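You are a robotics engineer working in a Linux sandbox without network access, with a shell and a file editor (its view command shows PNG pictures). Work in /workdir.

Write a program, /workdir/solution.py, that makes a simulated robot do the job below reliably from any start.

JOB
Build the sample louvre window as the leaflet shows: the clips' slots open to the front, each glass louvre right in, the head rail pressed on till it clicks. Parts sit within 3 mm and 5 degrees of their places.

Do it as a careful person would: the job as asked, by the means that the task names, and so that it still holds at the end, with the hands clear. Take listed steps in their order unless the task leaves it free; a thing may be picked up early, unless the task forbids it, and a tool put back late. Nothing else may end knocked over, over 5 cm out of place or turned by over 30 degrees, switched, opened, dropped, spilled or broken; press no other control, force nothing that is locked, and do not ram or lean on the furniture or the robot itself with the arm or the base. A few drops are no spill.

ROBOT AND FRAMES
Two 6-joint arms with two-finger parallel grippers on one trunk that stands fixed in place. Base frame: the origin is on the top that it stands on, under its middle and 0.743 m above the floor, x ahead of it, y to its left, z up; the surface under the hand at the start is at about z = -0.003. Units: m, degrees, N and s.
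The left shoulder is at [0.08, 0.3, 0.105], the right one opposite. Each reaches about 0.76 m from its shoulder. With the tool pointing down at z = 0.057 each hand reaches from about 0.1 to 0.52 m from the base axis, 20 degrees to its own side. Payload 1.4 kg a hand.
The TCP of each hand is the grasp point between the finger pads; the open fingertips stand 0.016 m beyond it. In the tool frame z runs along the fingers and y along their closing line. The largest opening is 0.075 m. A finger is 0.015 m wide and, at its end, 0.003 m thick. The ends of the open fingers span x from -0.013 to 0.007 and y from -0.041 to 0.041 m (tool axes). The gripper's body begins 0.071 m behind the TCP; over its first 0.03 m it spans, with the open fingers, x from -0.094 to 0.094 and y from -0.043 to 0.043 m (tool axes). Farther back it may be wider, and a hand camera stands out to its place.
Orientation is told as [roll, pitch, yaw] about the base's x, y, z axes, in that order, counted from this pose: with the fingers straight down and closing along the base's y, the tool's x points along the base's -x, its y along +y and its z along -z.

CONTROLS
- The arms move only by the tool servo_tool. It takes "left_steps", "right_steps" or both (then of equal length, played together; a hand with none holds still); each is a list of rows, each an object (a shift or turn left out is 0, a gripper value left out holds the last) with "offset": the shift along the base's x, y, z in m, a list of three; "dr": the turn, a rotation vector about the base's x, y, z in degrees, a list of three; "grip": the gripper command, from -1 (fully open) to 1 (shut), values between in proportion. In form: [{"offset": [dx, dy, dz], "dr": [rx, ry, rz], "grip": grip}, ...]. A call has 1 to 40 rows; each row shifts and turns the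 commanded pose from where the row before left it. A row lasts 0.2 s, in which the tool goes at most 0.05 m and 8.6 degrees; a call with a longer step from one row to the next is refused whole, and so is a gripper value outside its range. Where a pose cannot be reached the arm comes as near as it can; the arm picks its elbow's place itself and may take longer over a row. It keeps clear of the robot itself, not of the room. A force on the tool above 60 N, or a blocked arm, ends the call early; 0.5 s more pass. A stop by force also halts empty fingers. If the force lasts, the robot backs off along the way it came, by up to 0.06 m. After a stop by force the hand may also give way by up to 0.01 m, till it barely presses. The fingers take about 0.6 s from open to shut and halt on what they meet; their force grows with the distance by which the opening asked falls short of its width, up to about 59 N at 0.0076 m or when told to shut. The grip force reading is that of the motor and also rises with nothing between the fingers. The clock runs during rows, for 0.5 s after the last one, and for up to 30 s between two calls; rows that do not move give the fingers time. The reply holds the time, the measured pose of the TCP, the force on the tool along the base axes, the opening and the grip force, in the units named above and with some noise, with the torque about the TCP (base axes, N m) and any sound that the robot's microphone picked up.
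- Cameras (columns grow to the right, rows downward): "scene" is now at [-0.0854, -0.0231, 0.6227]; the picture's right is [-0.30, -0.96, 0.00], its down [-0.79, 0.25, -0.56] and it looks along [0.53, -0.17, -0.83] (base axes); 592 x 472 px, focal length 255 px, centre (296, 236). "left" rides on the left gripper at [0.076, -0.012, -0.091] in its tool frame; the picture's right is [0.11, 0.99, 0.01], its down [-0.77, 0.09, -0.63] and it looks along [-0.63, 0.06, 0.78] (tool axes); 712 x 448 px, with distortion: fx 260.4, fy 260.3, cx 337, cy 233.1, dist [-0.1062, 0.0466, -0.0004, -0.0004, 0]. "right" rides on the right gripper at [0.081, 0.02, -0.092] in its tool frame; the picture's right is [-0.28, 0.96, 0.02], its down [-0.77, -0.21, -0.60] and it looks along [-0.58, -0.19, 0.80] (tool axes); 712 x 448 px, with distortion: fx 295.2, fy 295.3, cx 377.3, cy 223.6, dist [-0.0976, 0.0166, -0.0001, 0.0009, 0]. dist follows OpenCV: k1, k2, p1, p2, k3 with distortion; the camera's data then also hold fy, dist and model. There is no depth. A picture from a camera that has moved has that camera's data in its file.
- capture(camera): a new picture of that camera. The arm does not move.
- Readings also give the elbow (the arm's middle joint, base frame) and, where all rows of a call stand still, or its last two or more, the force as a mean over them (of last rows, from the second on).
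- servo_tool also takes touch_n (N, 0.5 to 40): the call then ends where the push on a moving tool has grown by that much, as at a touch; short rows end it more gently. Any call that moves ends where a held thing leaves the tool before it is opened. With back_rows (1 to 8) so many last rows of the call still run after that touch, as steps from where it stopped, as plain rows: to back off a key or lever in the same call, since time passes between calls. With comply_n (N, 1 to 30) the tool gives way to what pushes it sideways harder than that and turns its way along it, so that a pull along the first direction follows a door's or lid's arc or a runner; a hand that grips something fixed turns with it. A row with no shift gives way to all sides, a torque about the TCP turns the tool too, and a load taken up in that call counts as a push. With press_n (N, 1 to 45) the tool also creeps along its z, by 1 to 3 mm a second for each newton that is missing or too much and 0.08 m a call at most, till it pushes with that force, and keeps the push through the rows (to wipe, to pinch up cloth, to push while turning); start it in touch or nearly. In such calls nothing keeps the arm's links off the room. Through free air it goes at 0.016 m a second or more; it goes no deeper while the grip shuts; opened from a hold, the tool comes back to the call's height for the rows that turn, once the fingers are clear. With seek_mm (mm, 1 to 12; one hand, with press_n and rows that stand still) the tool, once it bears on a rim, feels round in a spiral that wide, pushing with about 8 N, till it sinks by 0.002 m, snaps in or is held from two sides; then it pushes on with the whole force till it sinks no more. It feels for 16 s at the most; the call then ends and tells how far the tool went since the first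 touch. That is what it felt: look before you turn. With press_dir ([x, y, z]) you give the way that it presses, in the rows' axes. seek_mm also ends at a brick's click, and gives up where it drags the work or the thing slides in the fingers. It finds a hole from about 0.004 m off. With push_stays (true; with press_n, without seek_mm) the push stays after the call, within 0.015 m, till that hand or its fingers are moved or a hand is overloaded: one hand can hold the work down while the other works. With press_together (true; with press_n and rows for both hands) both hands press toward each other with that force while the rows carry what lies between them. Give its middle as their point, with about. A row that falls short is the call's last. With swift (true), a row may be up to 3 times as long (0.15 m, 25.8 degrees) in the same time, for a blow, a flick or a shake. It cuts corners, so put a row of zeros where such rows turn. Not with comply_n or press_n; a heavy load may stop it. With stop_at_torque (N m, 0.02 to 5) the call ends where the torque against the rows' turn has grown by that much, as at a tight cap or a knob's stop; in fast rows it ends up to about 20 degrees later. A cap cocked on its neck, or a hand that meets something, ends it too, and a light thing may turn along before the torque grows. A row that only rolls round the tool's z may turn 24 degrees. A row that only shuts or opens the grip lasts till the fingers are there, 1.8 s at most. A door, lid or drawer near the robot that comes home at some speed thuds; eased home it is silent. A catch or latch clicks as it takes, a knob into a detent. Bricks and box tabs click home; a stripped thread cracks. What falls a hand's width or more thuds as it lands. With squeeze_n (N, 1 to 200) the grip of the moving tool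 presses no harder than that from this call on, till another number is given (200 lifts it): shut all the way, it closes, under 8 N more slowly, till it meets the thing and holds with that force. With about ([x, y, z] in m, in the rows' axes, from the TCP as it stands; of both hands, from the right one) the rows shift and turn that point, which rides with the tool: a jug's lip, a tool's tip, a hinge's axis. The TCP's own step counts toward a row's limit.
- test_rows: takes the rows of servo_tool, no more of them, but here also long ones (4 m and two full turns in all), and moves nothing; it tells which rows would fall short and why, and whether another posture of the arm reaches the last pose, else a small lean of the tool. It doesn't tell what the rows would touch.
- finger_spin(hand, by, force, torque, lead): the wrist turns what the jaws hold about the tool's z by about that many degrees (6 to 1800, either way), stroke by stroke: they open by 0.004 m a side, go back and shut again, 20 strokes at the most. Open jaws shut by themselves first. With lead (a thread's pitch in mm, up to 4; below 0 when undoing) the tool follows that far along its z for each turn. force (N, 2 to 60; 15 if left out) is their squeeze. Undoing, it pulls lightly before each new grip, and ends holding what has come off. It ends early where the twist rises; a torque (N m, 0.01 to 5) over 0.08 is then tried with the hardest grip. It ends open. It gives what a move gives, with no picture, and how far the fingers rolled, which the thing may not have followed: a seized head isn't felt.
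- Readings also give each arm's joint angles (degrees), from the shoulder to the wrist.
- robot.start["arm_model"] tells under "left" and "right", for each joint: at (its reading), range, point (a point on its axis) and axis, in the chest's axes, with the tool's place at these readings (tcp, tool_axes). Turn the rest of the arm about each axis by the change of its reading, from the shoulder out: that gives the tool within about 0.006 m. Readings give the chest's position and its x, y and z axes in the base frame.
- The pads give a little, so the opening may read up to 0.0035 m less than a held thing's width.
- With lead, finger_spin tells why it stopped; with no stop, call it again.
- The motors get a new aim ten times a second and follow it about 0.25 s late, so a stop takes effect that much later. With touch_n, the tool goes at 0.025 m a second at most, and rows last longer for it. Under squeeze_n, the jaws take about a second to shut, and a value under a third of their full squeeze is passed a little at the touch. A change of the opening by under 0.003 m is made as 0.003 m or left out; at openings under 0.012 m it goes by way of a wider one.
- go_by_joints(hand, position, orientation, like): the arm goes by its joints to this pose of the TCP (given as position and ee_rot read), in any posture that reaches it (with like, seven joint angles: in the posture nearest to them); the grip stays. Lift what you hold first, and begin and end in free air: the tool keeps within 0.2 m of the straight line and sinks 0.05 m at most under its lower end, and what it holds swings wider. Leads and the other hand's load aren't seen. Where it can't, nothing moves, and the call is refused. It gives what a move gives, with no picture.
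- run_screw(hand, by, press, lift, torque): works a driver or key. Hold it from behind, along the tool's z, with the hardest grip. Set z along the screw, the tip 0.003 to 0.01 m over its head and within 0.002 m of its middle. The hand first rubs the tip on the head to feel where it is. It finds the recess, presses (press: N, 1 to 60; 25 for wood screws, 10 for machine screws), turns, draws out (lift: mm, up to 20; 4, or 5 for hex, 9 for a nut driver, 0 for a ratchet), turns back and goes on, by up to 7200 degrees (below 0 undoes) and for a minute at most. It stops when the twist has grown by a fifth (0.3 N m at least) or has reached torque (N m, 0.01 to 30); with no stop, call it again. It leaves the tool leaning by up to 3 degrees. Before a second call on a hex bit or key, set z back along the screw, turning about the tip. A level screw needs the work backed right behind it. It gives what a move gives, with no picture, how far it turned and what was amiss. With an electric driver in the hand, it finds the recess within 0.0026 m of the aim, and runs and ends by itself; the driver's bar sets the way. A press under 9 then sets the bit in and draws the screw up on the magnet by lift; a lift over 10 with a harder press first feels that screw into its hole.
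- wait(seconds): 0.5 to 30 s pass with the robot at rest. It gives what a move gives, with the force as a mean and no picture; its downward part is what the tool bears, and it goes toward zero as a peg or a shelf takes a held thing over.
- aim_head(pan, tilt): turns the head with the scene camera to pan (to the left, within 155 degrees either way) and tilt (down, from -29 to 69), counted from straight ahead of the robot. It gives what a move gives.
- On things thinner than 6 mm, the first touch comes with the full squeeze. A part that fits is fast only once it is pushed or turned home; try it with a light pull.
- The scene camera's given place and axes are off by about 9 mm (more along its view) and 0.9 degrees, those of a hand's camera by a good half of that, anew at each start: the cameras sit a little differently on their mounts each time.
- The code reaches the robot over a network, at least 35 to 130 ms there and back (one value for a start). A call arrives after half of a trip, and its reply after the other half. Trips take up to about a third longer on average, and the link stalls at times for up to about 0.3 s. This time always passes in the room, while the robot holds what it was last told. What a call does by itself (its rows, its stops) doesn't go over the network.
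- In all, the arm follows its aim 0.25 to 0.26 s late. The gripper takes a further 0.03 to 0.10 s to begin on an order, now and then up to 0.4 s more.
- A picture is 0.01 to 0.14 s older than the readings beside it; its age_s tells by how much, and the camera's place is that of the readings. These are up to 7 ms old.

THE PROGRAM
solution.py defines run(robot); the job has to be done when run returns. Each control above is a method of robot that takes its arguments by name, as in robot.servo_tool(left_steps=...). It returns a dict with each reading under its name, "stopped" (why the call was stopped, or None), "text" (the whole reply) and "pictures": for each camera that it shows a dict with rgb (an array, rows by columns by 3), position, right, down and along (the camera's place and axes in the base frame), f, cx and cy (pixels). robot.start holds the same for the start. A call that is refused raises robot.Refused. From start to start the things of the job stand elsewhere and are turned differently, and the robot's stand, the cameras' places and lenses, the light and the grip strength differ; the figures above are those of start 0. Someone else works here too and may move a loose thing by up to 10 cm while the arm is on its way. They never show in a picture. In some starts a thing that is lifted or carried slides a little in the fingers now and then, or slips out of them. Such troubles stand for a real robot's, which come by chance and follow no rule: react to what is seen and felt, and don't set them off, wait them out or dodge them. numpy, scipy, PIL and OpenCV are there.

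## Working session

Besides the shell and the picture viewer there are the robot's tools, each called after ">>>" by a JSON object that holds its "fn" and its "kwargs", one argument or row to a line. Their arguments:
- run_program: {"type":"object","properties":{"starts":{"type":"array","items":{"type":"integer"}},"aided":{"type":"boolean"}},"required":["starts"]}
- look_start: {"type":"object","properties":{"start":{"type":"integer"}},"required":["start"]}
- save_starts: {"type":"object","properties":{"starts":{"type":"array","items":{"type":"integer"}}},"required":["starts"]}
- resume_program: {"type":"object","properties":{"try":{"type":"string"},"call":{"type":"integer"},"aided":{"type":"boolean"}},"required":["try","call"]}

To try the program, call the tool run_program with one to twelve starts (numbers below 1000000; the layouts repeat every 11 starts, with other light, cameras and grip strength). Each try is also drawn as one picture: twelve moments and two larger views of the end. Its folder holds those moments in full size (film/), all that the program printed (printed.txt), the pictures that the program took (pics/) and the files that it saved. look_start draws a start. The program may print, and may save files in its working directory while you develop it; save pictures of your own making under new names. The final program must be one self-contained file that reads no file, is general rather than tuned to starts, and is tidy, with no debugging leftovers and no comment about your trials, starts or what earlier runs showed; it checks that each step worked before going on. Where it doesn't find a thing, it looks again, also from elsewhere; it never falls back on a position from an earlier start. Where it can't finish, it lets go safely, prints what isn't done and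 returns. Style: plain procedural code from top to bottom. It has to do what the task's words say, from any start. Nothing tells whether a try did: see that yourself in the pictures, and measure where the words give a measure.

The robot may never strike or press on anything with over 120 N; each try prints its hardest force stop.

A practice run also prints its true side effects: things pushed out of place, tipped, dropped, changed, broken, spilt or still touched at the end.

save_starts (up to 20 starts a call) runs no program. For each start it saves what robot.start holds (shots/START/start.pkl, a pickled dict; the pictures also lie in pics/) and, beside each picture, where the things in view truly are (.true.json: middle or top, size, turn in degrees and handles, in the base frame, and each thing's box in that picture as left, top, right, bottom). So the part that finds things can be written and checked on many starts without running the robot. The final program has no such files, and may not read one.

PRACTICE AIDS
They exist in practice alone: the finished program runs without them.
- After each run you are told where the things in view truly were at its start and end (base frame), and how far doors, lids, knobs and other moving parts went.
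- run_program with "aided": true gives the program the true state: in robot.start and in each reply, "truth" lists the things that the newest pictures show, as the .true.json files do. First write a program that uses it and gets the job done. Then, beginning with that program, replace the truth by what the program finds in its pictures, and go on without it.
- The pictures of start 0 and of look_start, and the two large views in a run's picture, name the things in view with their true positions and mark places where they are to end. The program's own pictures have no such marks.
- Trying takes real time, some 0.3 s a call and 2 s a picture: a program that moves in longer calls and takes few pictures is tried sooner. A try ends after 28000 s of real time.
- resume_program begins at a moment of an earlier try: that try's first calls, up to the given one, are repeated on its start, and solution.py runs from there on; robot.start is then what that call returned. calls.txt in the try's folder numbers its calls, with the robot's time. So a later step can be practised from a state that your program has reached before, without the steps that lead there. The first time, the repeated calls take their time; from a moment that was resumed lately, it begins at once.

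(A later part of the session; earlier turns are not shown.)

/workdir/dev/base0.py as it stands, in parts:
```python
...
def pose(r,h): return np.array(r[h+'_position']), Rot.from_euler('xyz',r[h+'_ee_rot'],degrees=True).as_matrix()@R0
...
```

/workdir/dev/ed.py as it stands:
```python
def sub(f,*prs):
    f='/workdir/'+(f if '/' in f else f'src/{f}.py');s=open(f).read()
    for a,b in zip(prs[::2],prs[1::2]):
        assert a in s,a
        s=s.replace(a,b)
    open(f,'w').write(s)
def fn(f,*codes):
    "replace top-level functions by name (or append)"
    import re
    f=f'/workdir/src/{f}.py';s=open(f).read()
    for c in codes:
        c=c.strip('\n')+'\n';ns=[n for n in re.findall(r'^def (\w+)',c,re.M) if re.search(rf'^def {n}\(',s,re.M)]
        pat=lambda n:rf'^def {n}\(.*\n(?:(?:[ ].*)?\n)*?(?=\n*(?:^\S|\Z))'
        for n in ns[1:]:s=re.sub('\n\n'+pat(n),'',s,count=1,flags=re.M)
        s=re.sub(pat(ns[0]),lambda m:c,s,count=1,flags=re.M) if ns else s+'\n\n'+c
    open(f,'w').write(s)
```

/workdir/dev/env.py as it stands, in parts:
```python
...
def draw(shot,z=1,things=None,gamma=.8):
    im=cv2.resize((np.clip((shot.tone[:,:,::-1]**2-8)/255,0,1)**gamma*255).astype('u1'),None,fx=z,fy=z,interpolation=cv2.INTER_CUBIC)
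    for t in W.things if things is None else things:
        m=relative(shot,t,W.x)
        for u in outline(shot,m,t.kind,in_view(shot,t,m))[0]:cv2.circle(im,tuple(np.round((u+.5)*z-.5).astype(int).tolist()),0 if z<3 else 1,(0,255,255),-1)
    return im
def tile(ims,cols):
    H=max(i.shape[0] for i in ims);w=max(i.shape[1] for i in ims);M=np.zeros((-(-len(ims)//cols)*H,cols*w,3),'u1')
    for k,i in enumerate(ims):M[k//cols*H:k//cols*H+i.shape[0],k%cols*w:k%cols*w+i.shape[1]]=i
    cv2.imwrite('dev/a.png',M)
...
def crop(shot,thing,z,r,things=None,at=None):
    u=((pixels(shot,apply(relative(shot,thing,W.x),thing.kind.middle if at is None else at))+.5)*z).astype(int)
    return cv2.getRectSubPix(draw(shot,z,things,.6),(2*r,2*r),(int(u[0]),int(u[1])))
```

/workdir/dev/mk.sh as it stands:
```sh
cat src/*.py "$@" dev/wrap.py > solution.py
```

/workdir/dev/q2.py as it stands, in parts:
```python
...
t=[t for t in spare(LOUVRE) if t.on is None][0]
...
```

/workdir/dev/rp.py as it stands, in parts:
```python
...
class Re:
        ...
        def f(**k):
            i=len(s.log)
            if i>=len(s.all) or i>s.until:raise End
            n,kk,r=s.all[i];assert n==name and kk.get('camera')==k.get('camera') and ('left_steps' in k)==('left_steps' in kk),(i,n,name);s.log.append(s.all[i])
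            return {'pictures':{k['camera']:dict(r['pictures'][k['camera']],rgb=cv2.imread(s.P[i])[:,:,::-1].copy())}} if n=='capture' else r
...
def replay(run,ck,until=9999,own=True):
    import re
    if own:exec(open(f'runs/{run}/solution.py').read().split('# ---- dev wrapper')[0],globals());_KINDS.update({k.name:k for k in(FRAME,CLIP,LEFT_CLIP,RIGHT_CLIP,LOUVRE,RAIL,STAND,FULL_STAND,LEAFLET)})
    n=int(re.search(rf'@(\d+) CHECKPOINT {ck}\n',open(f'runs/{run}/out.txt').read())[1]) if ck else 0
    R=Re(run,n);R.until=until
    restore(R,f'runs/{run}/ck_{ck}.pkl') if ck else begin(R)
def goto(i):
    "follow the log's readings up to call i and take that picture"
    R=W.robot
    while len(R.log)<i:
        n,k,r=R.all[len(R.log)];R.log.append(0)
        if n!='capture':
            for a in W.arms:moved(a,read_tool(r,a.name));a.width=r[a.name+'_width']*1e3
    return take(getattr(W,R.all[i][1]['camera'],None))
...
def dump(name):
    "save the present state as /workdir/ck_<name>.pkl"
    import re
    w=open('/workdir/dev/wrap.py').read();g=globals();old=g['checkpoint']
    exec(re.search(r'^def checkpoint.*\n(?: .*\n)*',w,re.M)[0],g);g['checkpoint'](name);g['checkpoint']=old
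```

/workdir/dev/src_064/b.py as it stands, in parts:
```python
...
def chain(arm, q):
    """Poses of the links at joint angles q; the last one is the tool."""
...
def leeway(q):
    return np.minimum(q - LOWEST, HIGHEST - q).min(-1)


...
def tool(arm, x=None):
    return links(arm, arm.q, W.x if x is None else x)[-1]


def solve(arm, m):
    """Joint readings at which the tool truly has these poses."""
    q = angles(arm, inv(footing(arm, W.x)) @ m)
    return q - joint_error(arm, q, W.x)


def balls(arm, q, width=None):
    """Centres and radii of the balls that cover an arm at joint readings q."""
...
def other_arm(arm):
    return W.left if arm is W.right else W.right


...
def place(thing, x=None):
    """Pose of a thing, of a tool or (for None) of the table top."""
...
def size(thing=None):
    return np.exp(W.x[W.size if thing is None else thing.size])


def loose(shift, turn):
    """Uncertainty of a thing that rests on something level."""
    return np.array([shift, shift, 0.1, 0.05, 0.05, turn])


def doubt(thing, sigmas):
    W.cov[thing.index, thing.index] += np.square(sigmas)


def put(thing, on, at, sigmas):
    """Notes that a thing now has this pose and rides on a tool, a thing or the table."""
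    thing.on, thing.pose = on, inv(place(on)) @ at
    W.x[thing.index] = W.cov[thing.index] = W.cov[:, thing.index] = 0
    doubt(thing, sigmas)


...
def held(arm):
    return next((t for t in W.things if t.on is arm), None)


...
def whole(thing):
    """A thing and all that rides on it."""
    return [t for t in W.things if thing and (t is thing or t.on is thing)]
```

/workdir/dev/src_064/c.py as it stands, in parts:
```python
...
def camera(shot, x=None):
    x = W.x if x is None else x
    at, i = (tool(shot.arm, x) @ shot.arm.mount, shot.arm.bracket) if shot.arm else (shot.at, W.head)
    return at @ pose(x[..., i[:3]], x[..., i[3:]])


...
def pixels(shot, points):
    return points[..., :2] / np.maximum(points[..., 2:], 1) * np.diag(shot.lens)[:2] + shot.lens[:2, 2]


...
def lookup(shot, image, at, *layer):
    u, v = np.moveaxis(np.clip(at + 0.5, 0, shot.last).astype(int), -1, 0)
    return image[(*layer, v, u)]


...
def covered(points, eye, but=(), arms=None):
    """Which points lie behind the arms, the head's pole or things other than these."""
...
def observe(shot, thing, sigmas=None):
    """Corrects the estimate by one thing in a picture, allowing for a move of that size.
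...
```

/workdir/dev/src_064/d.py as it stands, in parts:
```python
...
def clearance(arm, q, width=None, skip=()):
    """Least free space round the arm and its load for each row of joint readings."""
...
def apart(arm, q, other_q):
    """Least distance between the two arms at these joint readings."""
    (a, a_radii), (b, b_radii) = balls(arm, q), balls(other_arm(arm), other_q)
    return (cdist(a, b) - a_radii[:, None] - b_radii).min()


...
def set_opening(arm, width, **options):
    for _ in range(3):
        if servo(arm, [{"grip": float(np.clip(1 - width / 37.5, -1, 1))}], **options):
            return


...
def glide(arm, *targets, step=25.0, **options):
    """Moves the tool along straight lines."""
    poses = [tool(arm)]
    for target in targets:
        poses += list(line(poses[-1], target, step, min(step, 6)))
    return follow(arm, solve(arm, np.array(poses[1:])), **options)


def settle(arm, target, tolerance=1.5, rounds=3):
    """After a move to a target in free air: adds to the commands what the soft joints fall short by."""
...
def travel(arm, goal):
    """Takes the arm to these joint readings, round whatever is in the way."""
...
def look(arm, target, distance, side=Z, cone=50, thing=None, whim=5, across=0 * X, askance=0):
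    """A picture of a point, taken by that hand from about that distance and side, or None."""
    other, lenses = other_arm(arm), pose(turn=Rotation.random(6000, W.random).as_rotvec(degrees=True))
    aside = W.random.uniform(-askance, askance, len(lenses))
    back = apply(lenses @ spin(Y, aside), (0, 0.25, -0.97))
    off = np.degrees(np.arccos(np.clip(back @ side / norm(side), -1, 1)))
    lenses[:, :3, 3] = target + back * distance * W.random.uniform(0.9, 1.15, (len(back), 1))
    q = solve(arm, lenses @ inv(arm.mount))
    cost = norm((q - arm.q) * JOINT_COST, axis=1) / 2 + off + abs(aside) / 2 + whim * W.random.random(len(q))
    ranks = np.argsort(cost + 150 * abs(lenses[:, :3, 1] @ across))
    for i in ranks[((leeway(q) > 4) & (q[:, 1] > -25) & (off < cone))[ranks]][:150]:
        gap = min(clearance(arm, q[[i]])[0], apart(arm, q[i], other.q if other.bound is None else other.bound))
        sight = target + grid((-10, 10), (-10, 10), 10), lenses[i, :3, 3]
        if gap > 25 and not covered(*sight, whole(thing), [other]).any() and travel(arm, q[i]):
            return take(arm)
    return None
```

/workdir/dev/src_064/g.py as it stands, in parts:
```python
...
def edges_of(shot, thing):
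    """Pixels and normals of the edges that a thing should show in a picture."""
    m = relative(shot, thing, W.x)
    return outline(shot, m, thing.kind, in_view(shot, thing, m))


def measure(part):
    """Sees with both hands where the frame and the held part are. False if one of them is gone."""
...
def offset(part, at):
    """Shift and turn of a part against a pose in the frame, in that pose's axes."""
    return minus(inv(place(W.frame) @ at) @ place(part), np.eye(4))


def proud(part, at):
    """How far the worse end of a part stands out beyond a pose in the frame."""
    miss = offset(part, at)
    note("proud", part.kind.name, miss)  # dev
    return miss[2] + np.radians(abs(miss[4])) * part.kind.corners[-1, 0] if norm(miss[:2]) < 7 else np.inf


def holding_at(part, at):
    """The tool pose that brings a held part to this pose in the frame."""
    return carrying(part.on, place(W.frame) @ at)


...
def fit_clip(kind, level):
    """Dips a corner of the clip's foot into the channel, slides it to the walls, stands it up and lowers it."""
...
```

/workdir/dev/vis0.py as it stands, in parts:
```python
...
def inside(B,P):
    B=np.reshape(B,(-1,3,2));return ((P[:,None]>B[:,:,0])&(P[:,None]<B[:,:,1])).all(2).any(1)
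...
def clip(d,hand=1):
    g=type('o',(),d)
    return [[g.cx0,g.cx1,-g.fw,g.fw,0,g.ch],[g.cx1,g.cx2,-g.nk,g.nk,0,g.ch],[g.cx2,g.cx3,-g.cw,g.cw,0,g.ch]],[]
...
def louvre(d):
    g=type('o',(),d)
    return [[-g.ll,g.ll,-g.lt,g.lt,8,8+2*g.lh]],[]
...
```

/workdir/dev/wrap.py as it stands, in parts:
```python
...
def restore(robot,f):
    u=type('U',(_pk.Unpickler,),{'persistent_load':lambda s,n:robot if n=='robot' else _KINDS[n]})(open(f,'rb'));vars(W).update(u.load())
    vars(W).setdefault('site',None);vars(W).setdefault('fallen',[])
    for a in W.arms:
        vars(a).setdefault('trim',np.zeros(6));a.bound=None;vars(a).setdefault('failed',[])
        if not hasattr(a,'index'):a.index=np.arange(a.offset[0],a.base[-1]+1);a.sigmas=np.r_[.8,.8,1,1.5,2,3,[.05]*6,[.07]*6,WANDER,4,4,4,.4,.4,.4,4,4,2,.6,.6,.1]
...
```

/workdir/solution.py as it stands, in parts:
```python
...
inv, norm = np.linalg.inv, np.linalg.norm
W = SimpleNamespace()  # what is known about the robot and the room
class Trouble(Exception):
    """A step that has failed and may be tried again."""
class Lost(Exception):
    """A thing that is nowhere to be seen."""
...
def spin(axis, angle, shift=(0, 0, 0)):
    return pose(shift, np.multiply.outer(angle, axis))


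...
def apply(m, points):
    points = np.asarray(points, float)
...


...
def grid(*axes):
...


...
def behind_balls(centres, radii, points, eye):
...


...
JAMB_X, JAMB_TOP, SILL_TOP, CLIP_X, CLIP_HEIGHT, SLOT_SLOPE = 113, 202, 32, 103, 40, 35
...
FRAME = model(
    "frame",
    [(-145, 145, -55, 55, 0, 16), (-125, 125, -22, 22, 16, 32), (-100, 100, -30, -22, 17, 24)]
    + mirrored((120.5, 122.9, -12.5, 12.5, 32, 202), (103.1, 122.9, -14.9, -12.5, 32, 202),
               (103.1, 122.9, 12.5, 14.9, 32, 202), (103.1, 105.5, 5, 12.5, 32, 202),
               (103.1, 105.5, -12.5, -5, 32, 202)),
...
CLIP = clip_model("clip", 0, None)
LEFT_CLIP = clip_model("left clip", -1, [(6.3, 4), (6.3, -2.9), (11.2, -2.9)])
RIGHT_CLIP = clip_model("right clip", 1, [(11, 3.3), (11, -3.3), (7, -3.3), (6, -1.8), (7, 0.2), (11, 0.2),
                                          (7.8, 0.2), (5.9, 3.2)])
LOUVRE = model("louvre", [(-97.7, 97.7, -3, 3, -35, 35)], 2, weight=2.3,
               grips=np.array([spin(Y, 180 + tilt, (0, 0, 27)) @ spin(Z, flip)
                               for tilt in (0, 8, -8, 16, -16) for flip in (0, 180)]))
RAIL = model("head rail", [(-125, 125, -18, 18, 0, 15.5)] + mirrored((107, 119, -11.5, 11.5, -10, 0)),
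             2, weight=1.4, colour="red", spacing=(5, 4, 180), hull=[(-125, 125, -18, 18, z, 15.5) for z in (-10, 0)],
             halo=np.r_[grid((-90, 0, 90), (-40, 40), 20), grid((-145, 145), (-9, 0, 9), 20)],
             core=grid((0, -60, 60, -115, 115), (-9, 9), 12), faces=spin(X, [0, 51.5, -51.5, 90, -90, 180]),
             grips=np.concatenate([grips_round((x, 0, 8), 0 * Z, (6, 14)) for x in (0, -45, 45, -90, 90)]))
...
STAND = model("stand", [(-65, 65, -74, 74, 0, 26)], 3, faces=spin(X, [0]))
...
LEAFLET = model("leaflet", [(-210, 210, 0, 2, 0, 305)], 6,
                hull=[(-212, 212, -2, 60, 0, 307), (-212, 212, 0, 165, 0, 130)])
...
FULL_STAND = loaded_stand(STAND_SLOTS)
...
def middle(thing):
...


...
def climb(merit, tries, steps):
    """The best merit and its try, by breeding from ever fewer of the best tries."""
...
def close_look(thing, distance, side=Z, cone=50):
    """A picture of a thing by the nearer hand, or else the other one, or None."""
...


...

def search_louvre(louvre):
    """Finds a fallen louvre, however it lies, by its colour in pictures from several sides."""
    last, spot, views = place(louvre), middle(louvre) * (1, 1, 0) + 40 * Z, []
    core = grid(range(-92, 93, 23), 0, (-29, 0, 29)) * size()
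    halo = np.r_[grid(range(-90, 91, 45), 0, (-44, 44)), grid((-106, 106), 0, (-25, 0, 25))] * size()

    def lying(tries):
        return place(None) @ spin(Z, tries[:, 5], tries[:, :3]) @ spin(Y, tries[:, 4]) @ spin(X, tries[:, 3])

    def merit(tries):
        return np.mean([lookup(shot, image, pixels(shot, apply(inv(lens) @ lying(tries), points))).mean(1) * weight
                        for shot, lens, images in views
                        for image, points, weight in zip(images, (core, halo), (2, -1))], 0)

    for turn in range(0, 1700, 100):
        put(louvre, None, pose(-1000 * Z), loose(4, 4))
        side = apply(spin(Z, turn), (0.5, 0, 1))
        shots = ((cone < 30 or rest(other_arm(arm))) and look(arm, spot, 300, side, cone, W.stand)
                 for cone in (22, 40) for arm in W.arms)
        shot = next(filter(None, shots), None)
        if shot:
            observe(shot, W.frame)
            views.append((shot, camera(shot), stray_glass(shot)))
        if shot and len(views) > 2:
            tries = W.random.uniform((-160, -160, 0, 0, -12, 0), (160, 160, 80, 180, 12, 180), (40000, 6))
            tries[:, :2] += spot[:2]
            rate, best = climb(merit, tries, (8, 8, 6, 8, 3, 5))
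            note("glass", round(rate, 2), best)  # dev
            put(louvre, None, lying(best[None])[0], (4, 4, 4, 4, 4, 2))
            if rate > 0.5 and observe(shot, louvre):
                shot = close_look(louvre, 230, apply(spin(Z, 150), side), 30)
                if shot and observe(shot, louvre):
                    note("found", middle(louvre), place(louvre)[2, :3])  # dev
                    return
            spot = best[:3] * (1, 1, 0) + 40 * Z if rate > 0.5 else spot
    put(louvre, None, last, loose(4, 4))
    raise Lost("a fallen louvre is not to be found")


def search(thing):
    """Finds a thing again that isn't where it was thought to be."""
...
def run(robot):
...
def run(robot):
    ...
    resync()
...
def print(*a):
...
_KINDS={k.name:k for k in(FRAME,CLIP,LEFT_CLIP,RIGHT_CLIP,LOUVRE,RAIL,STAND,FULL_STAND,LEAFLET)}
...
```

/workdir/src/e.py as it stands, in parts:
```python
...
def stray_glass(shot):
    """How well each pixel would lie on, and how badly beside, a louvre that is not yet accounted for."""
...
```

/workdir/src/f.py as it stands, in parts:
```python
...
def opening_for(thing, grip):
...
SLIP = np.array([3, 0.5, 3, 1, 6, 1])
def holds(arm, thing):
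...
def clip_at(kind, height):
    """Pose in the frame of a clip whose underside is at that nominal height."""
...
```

View /workdir/dev/a.png

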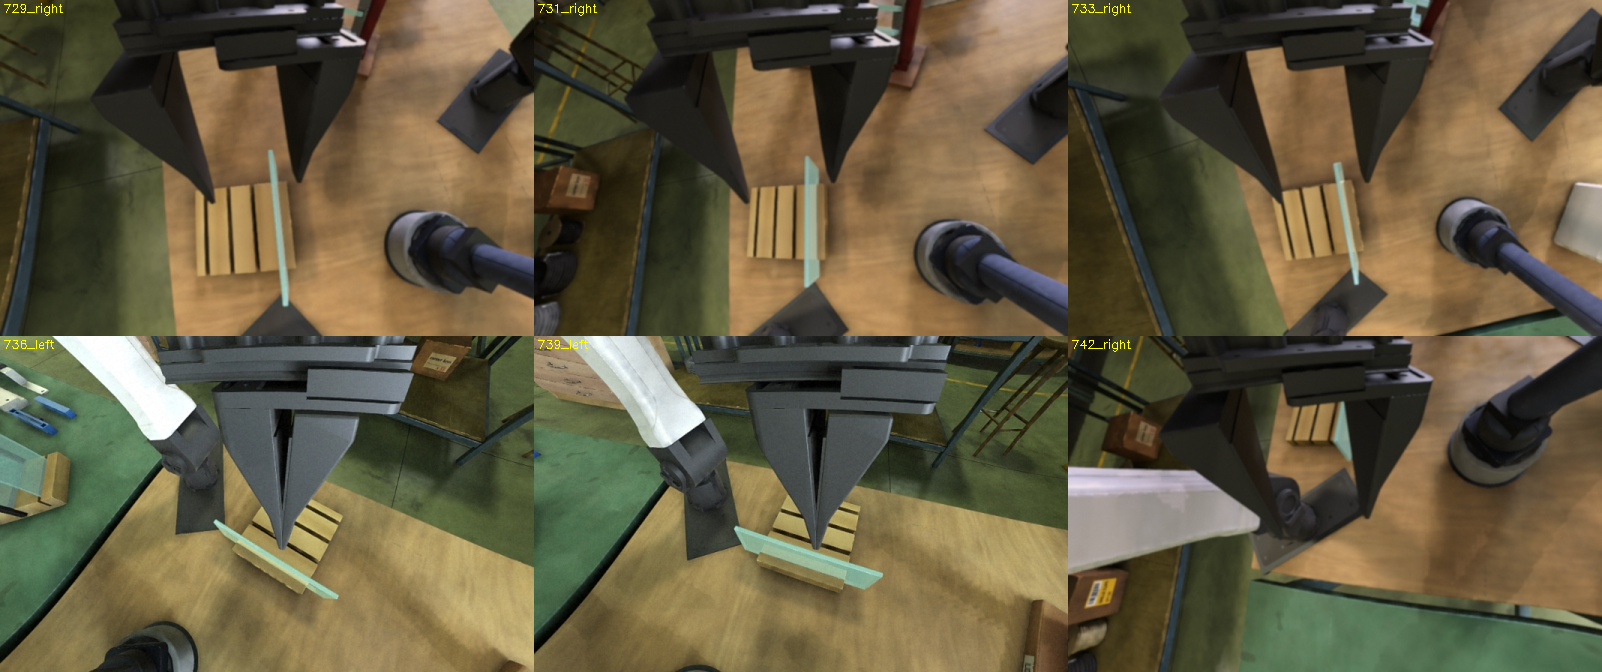

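```bash
cd /workdir && cp ck_x.pkl dev/ck_89slip.pkl && cat > /tmp/a.py <<'E'
exec(open('/workdir/dev/rp.py').read())
import re,io,contextlib
name=sys.argv[1]
src=open(f'runs/{name}/solution.py').read()
exec(src.split('# ---- dev wrapper')[0],globals());_KINDS.update({k.name:k for k in(FRAME,CLIP,LEFT_CLIP,RIGHT_CLIP,LOUVRE,RAIL,STAND,FULL_STAND,LEAFLET)})
R=Re(name,0);R.until=999
def note(*a):pass
def search_louvre(l):
    W.lost=l;W.n=len(R.log)-1;dump('L'+name[:3]);print(name,W.n,middle(l));raise End
try:run(R)
except End:pass
E
for r in 042_start50 045_start60 057_start58 058_start58 067_start89; do python /tmp/a.py $r 2>&1 | tail -1; grep -A3 " glass " runs/$r/out.txt | grep "glass\|found" | head -3|cut -c1-100; done; mv ck_L*.pkl dev/
```

```text
042_start50 5 [286.8   99.78  30.76]
  @11 glass 0.95 [254.08 113.08  28.31  88.68  -0.35 130.96]
  @13 found [253.44 114.61  25.09] [0. 1. 0.]
045_start60 9 [342.   136.64  26.02]
  @15 glass 0.98 [314.48 152.05  27.88  91.02   0.93 134.37]
  @17 found [315.02 151.36  21.63] [ 0.  1. -0.]
057_start58 14 [300.65  53.71  32.99]
  @20 glass 0.9 [292.87  41.98  43.01 181.66   0.16 148.67]
  @22 found [295.25  41.37  33.57] [ 0.  0. -1.]
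058_start58 15 [310.76  23.79  32.93]
  @21 glass 0.99 [312.36  19.04  26.39  81.01   1.71 150.73]
  @23 found [312.7   17.34  23.67] [-0.    0.98  0.19]
067_start89 13 [171.05 125.65  34.12]
  @23 glass 0.48 [-17.19 151.38 127.39  16.66 -15.26  38.99]
  @25 glass 0.44 [-59.6  174.87 101.57 -14.42 -11.6   42.09]
  @28 glass 0.48 [-37.89 224.16 100.87 156.88  -2.81  53.13]
```

```bash
cd /workdir && cat > /tmp/a.py <<'E'
exec(open('/workdir/dev/rp.py').read())
def note(*a):pass
name='067_start89'
restore(Re(name,0),f'dev/ck_L{name[:3]}.pkl');R=W.robot;R.until=999;R.log=R.all[:W.n+1]
L=W.lost;ims=[];at=place(L.home[0])@L.home[1];put(L, None, pose(-1000 * Z), loose(4, 4))
for i in [i for i,c in enumerate(R.all) if c[0]=='capture' and i>W.n][:5]:
    shot=goto(i);observe(shot,W.frame)
    r=stray_glass(shot);core = grid(range(-92, 93, 23), 0, (-29, 0, 29)) * size()
    u=pixels(shot,apply(inv(camera(shot))@at,core));t=2*np.log(lookup(shot,shot.tone,u));t=np.median(t,0)
    print(shot.arm.name,(t-t[0]).round(2),lookup(shot,r[0],u).mean().round(2))
    ims.append(cv2.resize(np.uint8(r[0]*255)[::-1,::-1,None].repeat(3,2),None,fx=.4,fy=.4))
tile(ims,5);print(STAND.hull,STAND.boxes)
E
python /tmp/a.py
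```

```text
right [ 0.    0.04 -0.23] 0.31
right [0.   0.11 0.02] 0.65
right [0.   0.13 0.  ] 0.57
right [ 0.    0.04 -0.09] 0.39
left [ 0.    0.2  -0.04] 0.53
[[-65.  65. -74.  74.   0.  26.]] [[-65.  65. -74.  74.   0.  26.]]
```

View /workdir/dev/a.png

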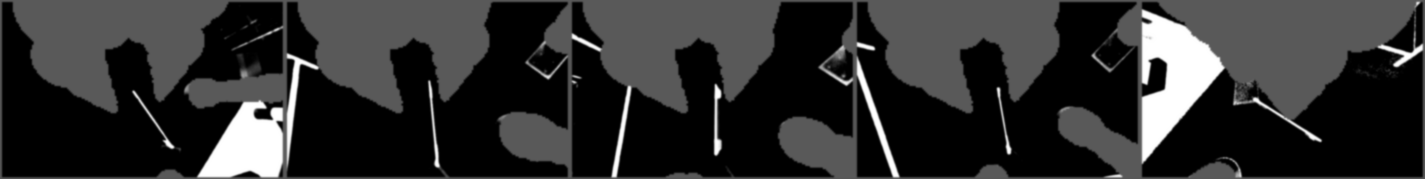

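```bash
cd /workdir && cat > /tmp/e.py <<'E'
exec(open('/workdir/dev/ed.py').read())
fn('e','''
def search_louvre(louvre):
    """Finds a fallen louvre: back where it was taken, or, however it lies, by its colour from several sides."""
    last, spot, views = place(louvre), middle(louvre) * (1, 1, 0) + 40 * Z, []
    core = grid(range(-92, 93, 23), 0, (-29, 0, 29)) * size()
    halo = np.r_[grid(range(-90, 91, 45), 0, (-44, 44)), grid((-106, 106), 0, (-25, 0, 25))] * size()

    def lying(tries):
        return place(None) @ spin(Z, tries[:, 5], tries[:, :3]) @ spin(Y, tries[:, 4]) @ spin(X, tries[:, 3])

    def merit(tries):
        return np.mean([lookup(shot, image, pixels(shot, apply(inv(lens) @ lying(tries), points))).mean(1) * weight
                        for shot, lens, images in views
                        for image, points, weight in zip(images, (core, halo), (2, -1))], 0) * (tries[:, 0] > 50)

    def lies_at(at, shot, side):
        put(louvre, None, at, (4, 4, 4, 4, 4, 2))
        shot = observe(shot, louvre) and (close_look(louvre, 230, side, 30) or close_look(louvre, 280, side, 60))
        return shot and observe(shot, louvre)

    for turn in range(0, 1700, 100):
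        put(louvre, None, pose(-1000 * Z), loose(4, 4))
        side = apply(spin(Z, turn), (0.5, 0, 1))
        shots = ((cone < 30 or rest(other_arm(arm))) and look(arm, spot, 300, side, cone, W.stand)
                 for cone in (22, 40) for arm in W.arms)
        shot, places = next(filter(None, shots), None), [place(louvre.home[0]) @ louvre.home[1]]
        if shot is None:
            continue
        observe(shot, W.frame)
        views.append((shot, camera(shot), stray_glass(shot)))
        if len(views) > 2:
            tries = W.random.uniform((-160, -160, 0, 0, -12, 0), (160, 160, 80, 180, 12, 180), (40000, 6))
            tries[:, :2] += spot[:2]
            rate, best = climb(merit, tries, (8, 8, 6, 8, 3, 5))
            note("glass", round(rate, 2), best)  # dev
            if rate > 0.5:
                places, spot = [lying(best[None])[0], *places], best[:3] * (1, 1, 0) + 40 * Z
        if any(lies_at(at, shot, apply(spin(Z, 150), side)) for at in places):
            note("found", middle(louvre), place(louvre)[2, :3])  # dev
            return
    put(louvre, None, last, loose(4, 4))
    raise Lost("a fallen louvre is not to be found")
''')
E
python /tmp/e.py; cat > /tmp/a.py <<'E'
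exec(open('/workdir/dev/rp.py').read())
def trace(shot,t,f,su):
    if t is W.lost:print('  fit',len(R.log)-1,round(f.match,2),f.count,round(su))
def look(*a,**k):
    if not caps:raise End
    return goto(caps.pop(0))
rest=lambda a:True
for name in '042_start50 045_start60 057_start58 058_start58 067_start89'.split():
    restore(Re(name,0),f'dev/ck_L{name[:3]}.pkl');R=W.robot;R.until=999;R.log=R.all[:W.n+1]
    caps=[i for i,c in enumerate(R.all) if c[0]=='capture' and i>W.n];print(name)
    try:search_louvre(W.lost)
    except End:print('END')
E
python /tmp/a.py
```

```text
042_start50
  fit 7 0.41 61 9
  @11 glass 0.95 [253.2  113.57  29.71  87.66  -1.35 130.31]
  fit 11 0.64 263 0
  fit 13 0.79 302 5
  @13 found [252.87 114.32  25.64] [-0.    1.    0.02]
045_start60
  @15 glass 0.98 [314.78 151.79  28.49  90.83  -0.   134.39]
  fit 15 0.8 209 0
  fit 17 0.85 211 6
  @17 found [314.99 151.38  21.57] [ 0.    1.   -0.01]
057_start58
  fit 16 0.37 221 21
  fit 18 0.33 219 2
  @20 glass 0.9 [292.94  42.4   41.93   1.96  -0.84 149.27]
  fit 20 0.78 236 1
  fit 22 0.83 294 0
  @22 found [295.    41.54  33.44] [ 0. -0.  1.]
058_start58
  fit 17 0.47 206 23
  fit 19 0.16 166 4
  fit 21 0.43 204 6
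  @23 glass 1.0 [311.36  18.91  26.64  79.35   1.92 150.88]
  fit 23 0.71 315 0
  @29 glass 0.83 [312.27  19.07  26.5   80.49   1.63 151.02]
  @32 glass 0.84 [312.96  17.38  28.31  79.62  -0.01 149.78]
  fit 32 0.95 88 0
  fit 34 0.45 70 11
  @39 glass 0.76 [311.97  19.06  27.58  80.09   0.57 150.05]
  @40 glass 0.7 [311.17  18.63  26.55  81.07   0.29 149.91]
  @43 glass 0.73 [312.07  18.24  27.06  77.48   0.59 150.02]
  fit 43 0.95 82 1
  fit 45 0.8 61 2
  @45 found [312.65  17.34  22.36] [0.   0.98 0.18]
067_start89
  fit 17 0.82 174 1
  fit 21 0.59 194 3
  @21 found [173.64 125.12  44.76] [ 0. -0.  1.]
```

```bash
cd /workdir && grep -c "def lies_at" src/e.py && cat dev/t5.py && sh dev/mk.sh dev/t5.py && python -m pyflakes solution.py | head -5; ls runs | tail -3
```

```text
1


def run(robot):
    restore(robot,'/workdir/ck_x.pkl')
    resync()
    recover()
    persist(fit_louvre,3)
064_start90
066_start86
067_start89
python3.13: No module named pyflakes
```

>>> {"fn": "resume_program", "kwargs": {
  "try": "064_start89",
  "call": 654
}}

```text
start 89: the program ran to its end; ended at 1294 s after 43 calls; force stops 0; side effects: none; picture: runs/068_start89/film.png
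truly, at the start (base frame, m): louvre frame middle [0.349, -0.213, 0.093], turned 141.0 degrees; left blade clip middle [0.62, -0.27, 0.017], turned 45.0 degrees; right blade clip middle [0.699, -0.33, 0.017], turned -64.0 degrees; glass louvre middle [0.239, 0.205, 0.039], turned 141.0 degrees; left blade clip middle [0.352, 0.044, 0.017], turned -70.0 degrees; right blade clip middle [0.211, 0.011, 0.017], turned 125.0 degrees; glass louvre middle [0.217, 0.177, 0.039], turned 141.0 degrees; left blade clip middle [0.541, -0.288, 0.017], turned -176.0 degrees; right blade clip middle [0.205, -0.112, 0.017], turned 156.0 degrees; glass louvre middle [0.195, 0.15, 0.039], turned 141.0 degrees; left blade clip middle [0.105, -0.019, 0.017], turned 157.0 degrees; right blade clip middle [0.627, -0.396, 0.017], turned 139.0 degrees; glass louvre middle [0.173, 0.122, 0.039], turned 141.0 degrees; head rail middle [0.737, -0.149, 0.01], turned -73.0 degrees; blade stand middle [0.206, 0.163, 0.011], turned 141.0 degrees; leaflet middle [0.493, -0.552, 0.142], turned 141.0 degrees
truly, at the end (base frame, m): louvre frame middle [0.383, -0.154, 0.093], turned -155.0 degrees; left blade clip middle [0.47, -0.113, 0.158], turned -155.0 degrees; right blade clip middle [0.296, -0.194, 0.158], turned -155.0 degrees; glass louvre middle [0.378, -0.141, 0.089], turned -155.0 degrees; left blade clip middle [0.47, -0.113, 0.121], turned -155.0 degrees; right blade clip middle [0.296, -0.194, 0.121], turned -155.0 degrees; glass louvre middle [0.378, -0.141, 0.052], turned -155.0 degrees; right blade clip middle [0.296, -0.194, 0.084], turned -155.0 degrees; glass louvre middle [0.378, -0.141, 0.126], turned -155.0 degrees; left blade clip middle [0.47, -0.113, 0.084], turned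 -155.0 degrees; right blade clip middle [0.296, -0.194, 0.047], turned -155.0 degrees; glass louvre middle [0.378, -0.141, 0.163], turned -155.0 degrees; head rail middle [0.737, -0.149, 0.01], turned -73.0 degrees; blade stand middle [0.206, 0.163, 0.011], turned 141.0 degrees; leaflet middle [0.493, -0.552, 0.142], turned 141.0 degrees
```

```bash
cd /workdir && for x in "89 G0 L1" "89 L3 R3" "81 G1 L2"; do set -- $x; echo == $x; sed -n "/CHECKPOINT $2/,/CHECKPOINT $3/p" runs/064_start$1/out.txt | grep "nearest\|proud\|grip\|picked\|Trying" | sed 's/  */ /g' | cut -c1-90; done; grep -n -B8 "leant" runs/064_start81/out.txt | cut -c1-130
```

```text
== 89 G0 L1
 @167 picked left clip 40.300000000000004 [-0.18 0.99 1.87 0.54 -0.36 0.33]
 @169 grip [-2.01 0.83 -1.02 0.54 0.14 -0.15]
 @182 picked left clip 40.300000000000004 [ 1.14 -0.92 -0.24 -0.44 -0.16 -0.28]
 @184 grip [ 0.6 0.73 -1.65 0.37 -0.38 0.51]
 @197 nearest [ 0.26 -0.42 -1. -0.03 -0.14 0.03]
 @200 proud left clip [-5.13 3.33 6.76 0.86 3.21 -0.19]
 @207 nearest [ 0.4 1.15 0. -0.15 -0.16 -0.12]
 @210 proud left clip [-8.76 2.31 6.94 -0.01 2.76 3.71]
 @217 nearest [ 0.52 0.72 0.91 0.01 -0.06 -0.12]
 @220 proud left clip [-7.89 2.71 7.03 0.41 2.32 2.78]
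 @227 nearest [ 0.28 -0.08 -1.03 -0.13 -0.09 0.01]
 @230 proud left clip [-7.79 3.17 7.08 0.76 4.08 2.5 ]
Trying again: the left clip does not go in
 @251 picked left clip 40.300000000000004 [ 1.22 -1.85 1.18 -0.2 -0.22 0.02]
 @253 grip [-0.23 0.61 -2.06 0.27 -0.03 0.2 ]
 @262 nearest [ 0.97 0.43 -0.18 0.06 -0.33 0.13]
 @265 proud left clip [ 1.37 1.13 -9.8 -0.07 -0.27 -0.57]
== 89 L3 R3
 @534 picked right clip 30.700000000000003 [-0.24 -0.65 -0.04 -0.1 0.2 -0.14]
 @536 grip [-0.89 0.53 1.43 -0.25 0.3 -0.34]
 @549 picked right clip 40.300000000000004 [-0.2 -1.22 0.38 -0.25 -0.05 -0.12]
 @551 grip [ 0.01 0.62 -1.22 0.79 0.7 1.16]
 @565 nearest [ 0.99 -0.29 0. 0.07 0.15 -0.29]
 @569 proud right clip [ 0.48 0.03 8.15 0.49 -3.4 -0.06]
 @576 nearest [-0.66 0.37 0.63 0.12 -0.08 0.16]
 @580 proud right clip [ 0.94 0.23 7.99 0.33 -3.73 -0.01]
 @587 nearest [ 0.08 -0.16 0.24 -0.07 -0.06 0.03]
 @591 proud right clip [-1.05 -0.32 7.75 0.49 -3.78 -0.03]
 @598 nearest [ 0.59 -0.95 -0.05 0. -0.14 -0.16]
 @602 proud right clip [-0.05 0.52 7.9 0.44 -3.62 -0.05]
Trying again: the right clip does not go in
 @625 picked right clip 40.300000000000004 [-0.4 0.29 1.5 0.08 0.21 0.21]
 @627 grip [-2.77 0.33 -1.26 -0.09 0.3 -0.16]
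 @636 nearest [ 0.98 -0.31 -0. -0.11 -0.13 -0.29]
 @640 proud right clip [ -0.17 0.33 -10.99 1.05 0.2 0.18]
== 81 G1 L2
 @369 picked left clip 35.2 [-0.8 1.18 1.29 0.2 -0.14 0.23]
 @371 grip [-1.31 -0.05 -0.9 -0.01 -0.18 -0.09]
 @383 picked left clip 46.0 [ 0.45 0.19 -0.3 -0.32 0.19 0.03]
 @385 grip [-1.01 -0.23 1.88 0.29 1.27 0.22]
 @397 nearest [-0.96 0.1 -0.25 0.12 0.25 -0.04]
 @400 proud left clip [-3.25 -0.81 6.77 0.06 3.21 -0.79]
 @408 nearest [ 0.33 0.46 0.12 0.01 -0.1 -0.16]
 @411 proud left clip [ 1.2 -0.92 1.97 -0.1 3.8 -0.83]
 @420 nearest [ 0.96 -0.42 1.55 -0.01 0.11 -0.03]
 @423 proud left clip [-1.34 -0.36 6.77 -0.16 3.2 -0.06]
 @430 nearest [ 0.28 -0.27 -0.63 -0.23 -0.26 -0.12]
 @433 proud left clip [ 0.86 -0.68 1.14 -0.18 3.12 -0.7 ]
Trying again: the left clip does not go in
 @455 picked left clip 46.199999999999996 [ 1.22 0.18 0.33 -0.07 0.05 -0.22]
 @457 grip [-1.81 -0.31 2.1 0.65 1.38 0.46]
 @470 nearest [-0.71 0.39 -1.76 -0.01 -0.22 0.02]
 @473 proud left clip [ 0.91 0.68 -8.67 -0.18 -0.11 -0.23]
495-   #482 l frame80 m0.54 n578 s1
496-   #482 l left cl141 m0.78 n92 s3
497-  @482 seated left clip [-0.   -0.34  0.04 -0.31  0.08 -1.07]
498-  @482 own 39 0.53
499-  @483 CHECKPOINT L2
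500-  @483 shift right clip 147 right [ 545.48 -464.23   21.92] [ 460. -340.] -80.00000000000003
501-   #486 r right c147 m0.76 n217 s1
502-  @489 picked right clip 46.0 [-0.4   0.97 -2.25  0.17  0.23 -0.27]
503:  !! 490 ['the right upper arm leant on something, up to 4 N']
```

```bash
cd /workdir && cat > /tmp/a.py <<'E'
exec(open('/workdir/dev/rp.py').read())
ims=[]
for run_,ck,until,args,calls in(('064_start89','G0',201,(0,1),(194,195,199,200)),('064_start89','L3',570,(1,3),(561,562,563,564,568,569))):
    replay(run_,ck,until)
    def note(*a):pass
    _o=observe
    def trace(shot,t,f,su):
        if len(W.robot.log)-1>=calls[0]-5:print(len(W.robot.log)-1,shot.arm.name,t.kind.name,round(f.match,2),f.count,round(su),end='; ')
    def observe(shot,t,s=None):
        r=_o(shot,t,s)
        if len(W.robot.log)-1 in calls and t is not W.frame:ims.append(crop(shot,t,6 if shot.arm is W.left else 3,190,[t,W.frame],at=(0,0,-20))[::-1,::-1])
        return r
    try: fit_clip((LEFT_CLIP,RIGHT_CLIP)[args[0]],args[1])
    except End: pass
tile(ims,4)
E
python /tmp/a.py
```

```text
190 right frame 0.6 236 4; 190 right left clip 0.55 178 1; 191 left frame 0.63 667 2; 191 left left clip 0.83 55 68; 193 right frame 0.62 270 3; 193 right left clip 0.64 182 33; 194 left frame 0.65 690 1; 194 left left clip 0.66 72 34; 199 right frame 0.57 174 1; 199 right left clip 0.54 176 9; 200 left frame 0.61 655 1; 200 left left clip 0.62 100 3; 560 right frame 0.67 163 4; 560 right right clip 0.64 230 86; 563 right frame 0.67 177 1; 563 right right clip 0.59 222 0; 568 right frame 0.58 222 4; 568 right right clip 0.57 223 1; 
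```

View /workdir/dev/a.png

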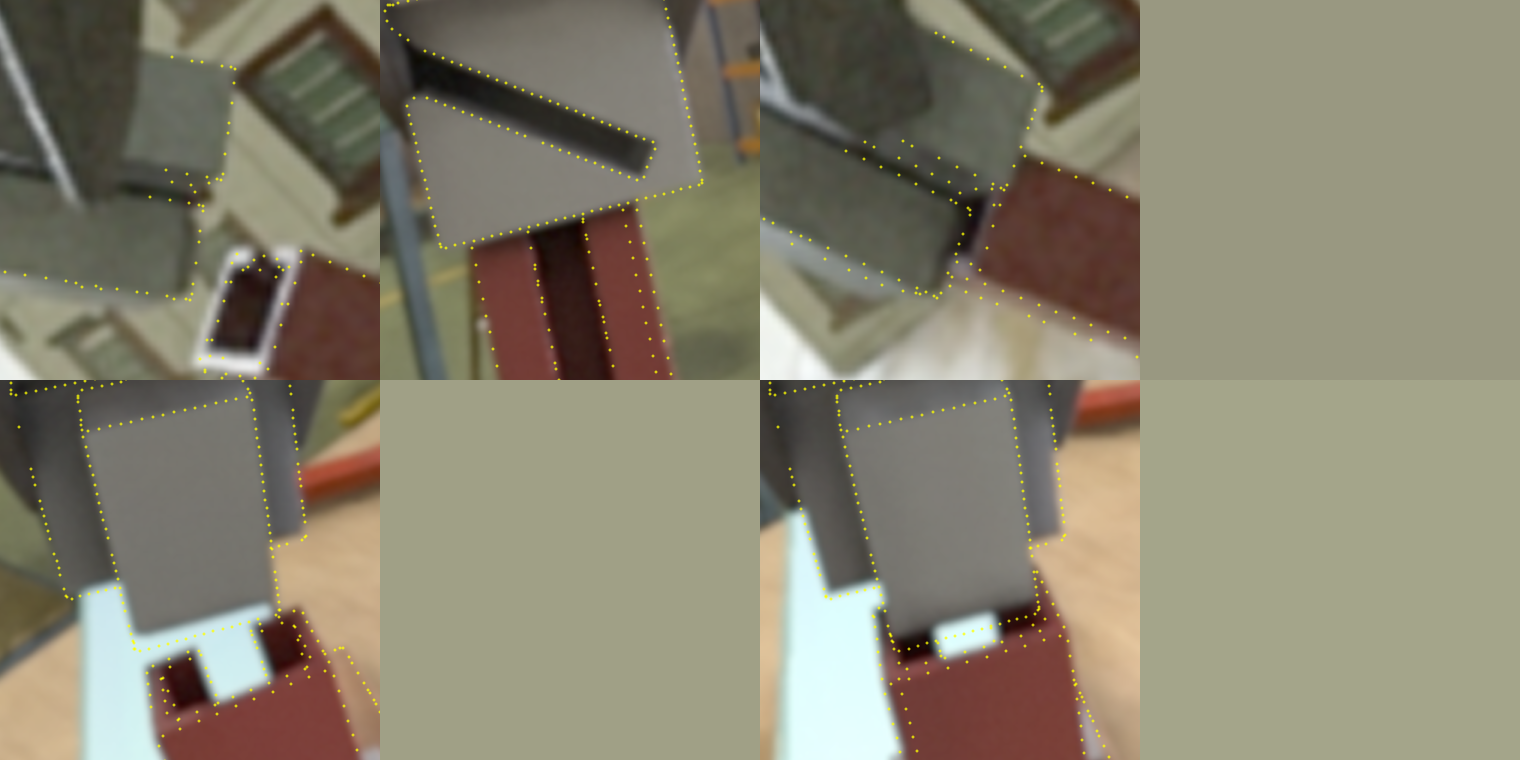

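```bash
cd /workdir && cat > /tmp/a.py <<'E'
exec(open('/workdir/dev/rp.py').read())
replay('064_start89','L3',570)
def note(*a):pass
_l=look
def look(arm, target, distance, side=Z, cone=50, thing=None, whim=5, across=0 * X, askance=0):
    other, lenses = other_arm(arm), pose(turn=Rotation.random(6000, W.random).as_rotvec(degrees=True))
    aside = W.random.uniform(-askance, askance, len(lenses))
    back = apply(lenses @ spin(Y, aside), (0, 0.25, -0.97))
    off = np.degrees(np.arccos(np.clip(back @ side / norm(side), -1, 1)))
    lenses[:, :3, 3] = target + back * distance * W.random.uniform(0.9, 1.15, (len(back), 1))
    q = solve(arm, lenses @ inv(arm.mount))
    I=np.flatnonzero((leeway(q) > 4) & (q[:, 1] > -25) & (off < cone))
    c=clearance(arm,q[I]);a=np.array([apart(arm,q[i],other.bound) for i in I]);cv=np.array([covered(target + grid((-10, 10), (-10, 10), 10), lenses[i, :3, 3], whole(thing), [other]).any() for i in I])
    print(len(W.robot.log)-1,distance,cone,len(I),(c>25).sum(),(a>25).sum(),(~cv).sum(),((c>25)&(a>25)&~cv).sum(),offset(held(other),clip_at(RIGHT_CLIP,JAMB_TOP)))
    if cone>60:raise End
try: fit_clip(RIGHT_CLIP,3)
except End: pass
print([(i,c[0][:3],list(c[1])[0][:1] if c[0][0]=='s' else c[1]) for i,c in enumerate(W.robot.all) if 550<i<562])
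E
python /tmp/a.py; sed -n '/@551/,/@565/p' runs/064_start89/out.txt | cut -c1-80
```

```text
552 245 35 238 173 200 237 161 [ 0.84 -0.99 27.59  5.   -7.5   0.12]
552 290 50 321 213 307 318 212 [ 0.84 -0.99 27.59  5.   -7.5   0.12]
552 210 65 501 235 259 490 176 [ 0.84 -0.99 27.59  5.   -7.5   0.12]
[(551, 'cap', {'camera': 'right'}), (552, 'ser', 'r'), (553, 'ser', 'l'), (554, 'cap', {'camera': 'left'}), (555, 'ser', 'l'), (556, 'cap', {'camera': 'left'}), (557, 'ser', 'l'), (558, 'cap', {'camera': 'left'}), (559, 'ser', 'l'), (560, 'cap', {'camera': 'right'}), (561, 'cap', {'camera': 'left'})]
  @551 grip [ 0.01  0.62 -1.22  0.79  0.7   1.16]
   #560 r frame80 m0.67 n163 s4
   #560 r right c123 m0.64 n230 s86
   #563 r frame80 m0.67 n177 s1
   #563 r right c123 m0.59 n222 s0
  @565 nearest [ 0.99 -0.29  0.    0.07  0.15 -0.29]
```

```bash
cd /workdir && cat > /tmp/a.py <<'E'
exec(open('/workdir/dev/rp.py').read())
replay('064_start89','L3',559)
def note(*a):pass
_w=watch;ims=[]
def watch(*a):
    s=_w(*a);print(len(edges_of(s,held(W.right))[0]),len(edges_of(s,W.frame)[0]));ims.append(cv2.resize(draw(s,1,[held(W.right),W.frame]),None,fx=.7,fy=.7,interpolation=cv2.INTER_AREA));return s
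try: fit_clip(RIGHT_CLIP,3)
except End: pass
tile(ims,3)
E
python /tmp/a.py; cat runs/064_*/out.txt | grep -B2 "nearest" | grep " l .* c[l0-9]" | sed 's/.* n//;s/ .*//' | sort -n | tr '\n' ' '; cat runs/064_*/out.txt | grep -c "proud .* clip"
```

```text
7 677
27 742
24 558
51 62 67 68 68 69 71 71 71 71 72 72 72 73 74 76 77 77 78 79 80 81 82 82 82 82 83 83 84 84 85 85 85 85 86 86 86 88 89 89 89 90 91 93 94 94 95 95 95 96 97 98 98 99 99 99 99 101 101 102 102 103 104 106 108 108 108 109 110 111 111 112 114 115 116 116 117 118 118 119 120 122 123 123 124 125 127 128 131 132 148 153 154 154 155 157 158 158 161 166 171 177 191 107
```

View /workdir/dev/a.png

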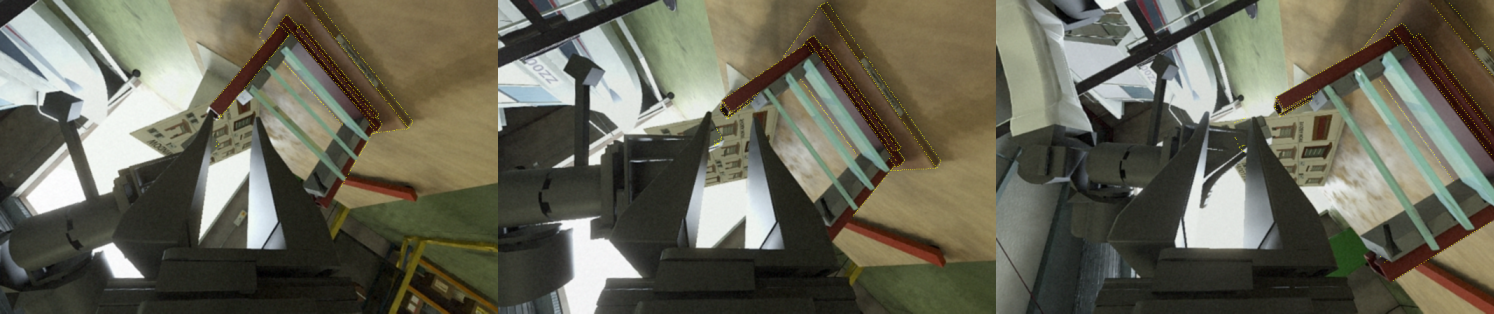

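```bash
cd /workdir && grep -n "def behind_balls" -A9 src/*.py | cut -d- -f3- && cat > /tmp/e.py <<'E'
exec(open('/workdir/dev/ed.py').read())
sub('d','''        sight = target + grid((-10, 10), (-10, 10), 10), lenses[i, :3, 3]
        if gap > 25 and not covered(*sight, whole(thing), [other]).any() and travel(arm, q[i]):
''','''        hidden = covered(target + grid((-10, 10), (-10, 10), 10), lenses[i, :3, 3], whole(thing), [other]).any()
        if gap > 25 and not hidden and not hides(arm, q[i], held(other)) and travel(arm, q[i]):
''','''def look(arm, target,''','''def hides(arm, q, thing):
    """Whether, at these joint readings, a hand's fingers would hide much of a thing from its camera."""
    if thing is None:
        return False
    eye = (chain(arm, q)[-1] @ arm.mount)[:3, 3]
    return behind_balls(*balls(arm, q), apply(place(thing), thing.kind.points * size()), eye).mean() > 0.25


def look(arm, target,''')
fn('g','''
def oversee(part, inside, view, whim):
    """Takes the free hand to where it sees both the frame and the held part, clear of the part's way in."""
    arm = part.on
    arm.bound = solve(arm, holding_at(part, inside @ pose(-50 * Z)))
    shots = (watch(other_arm(arm), *view, whim + more) for more in (5, 100, 200))
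    if not any(shot and len(edges_of(shot, part)[0]) > 40 and len(edges_of(shot, W.frame)[0]) > 130 for shot in shots):
        rest(other_arm(arm))
    arm.bound = None


def lead_in(part, ways, inside, *view):
    """Tries ways of poses in the frame, the first three by sight and the rest by feel, till a part is inside."""
    arm, name = part.on, part.kind.name
    if not travel(arm, solve(arm, holding_at(part, ways[0][0]))):
        raise Trouble("the " + name + " did not get to the frame")
    for i, (far, near, nearest, *by_feel) in enumerate(ways):
        oversee(part, inside, view, 100 * i)
        for at, tolerance in ((near, 3), (nearest, 1.3)):
            if not measure(part):
                raise Trouble("the " + name + " or the frame is out of place")
            glide(arm, holding_at(part, at), step=5)
            settle(arm, holding_at(part, at), tolerance, 2)
        note("nearest", offset(part, nearest))  # dev
        glide(arm, *holding_at(part, np.repeat(by_feel, 4, 0)), step=2)
        if measure(part) and proud(part, inside) < 0:
            return
        if not holds(arm, part):
            set_opening(arm, opening_for(part, inv(part.pose)))
        glide(arm, pose(20 * (place(W.frame) @ inside)[:3, 2]) @ tool(arm), holding_at(part, far), step=4)
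        settle(arm, holding_at(part, far), 3, 1)
        doubt(part, SLIP / 2)
    raise Trouble("the " + name + " does not go in")
''')
E
python /tmp/e.py; grep -n "^def balls" -A22 src/b.py | cut -d- -f2-;  grep -n "^def tool" -A4 src/b.py
```

```text
src/a.py:89:def behind_balls(centres, radii, points, eye):
    outside = norm(centres - eye, axis=1) > radii + 15
    centres, radii, ray = centres[outside] - eye, radii[outside], points - eye
    dots, lengths = ray @ centres.T, (ray * ray).sum(1)[:, None]
    along = np.clip(dots / lengths, 0, 1)
    return (along * (along * lengths - 2 * dots) + (centres ** 2).sum(1) < radii ** 2).any(1)


# ------------------------------------------------------------------ the parts at nominal size

84:def balls(arm, q, width=None):
    """Centres and radii of the balls that cover an arm at joint readings q."""
    x, z, r = FINGER_BALLS.T
    y = (arm.width if width is None else width) / 2 + r
    hand = np.vstack([LINK_BALLS[-1], np.r_[apply(arm.mount, (0, 0, -14)), 19],
                      np.c_[x, y, z, r], np.c_[x, -y, z, r]])
    local = LINK_BALLS[:-1] + [hand]
    return (np.concatenate([apply(m, b[:, :3]) for m, b in zip(links(arm, q, W.x), local)], -2),
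            np.concatenate([b[:, 3] for b in local]))


# ------------------------------------------------------------------ the estimate


def unknowns(sigmas):
    index = len(W.x) + np.arange(len(sigmas))
    W.x = np.r_[W.x, np.zeros(len(sigmas))]
    W.cov = block_diag(W.cov, np.diag(np.square(sigmas)))
    return index


def read_tool(reply, name):
    turn = Rotation.from_euler("xyz", reply[name + "_ee_rot"], degrees=True).as_rotvec(degrees=True)
74:def tool(arm, x=None):
75-    return links(arm, arm.q, W.x if x is None else x)[-1]
76-
77-
78-def solve(arm, m):
```

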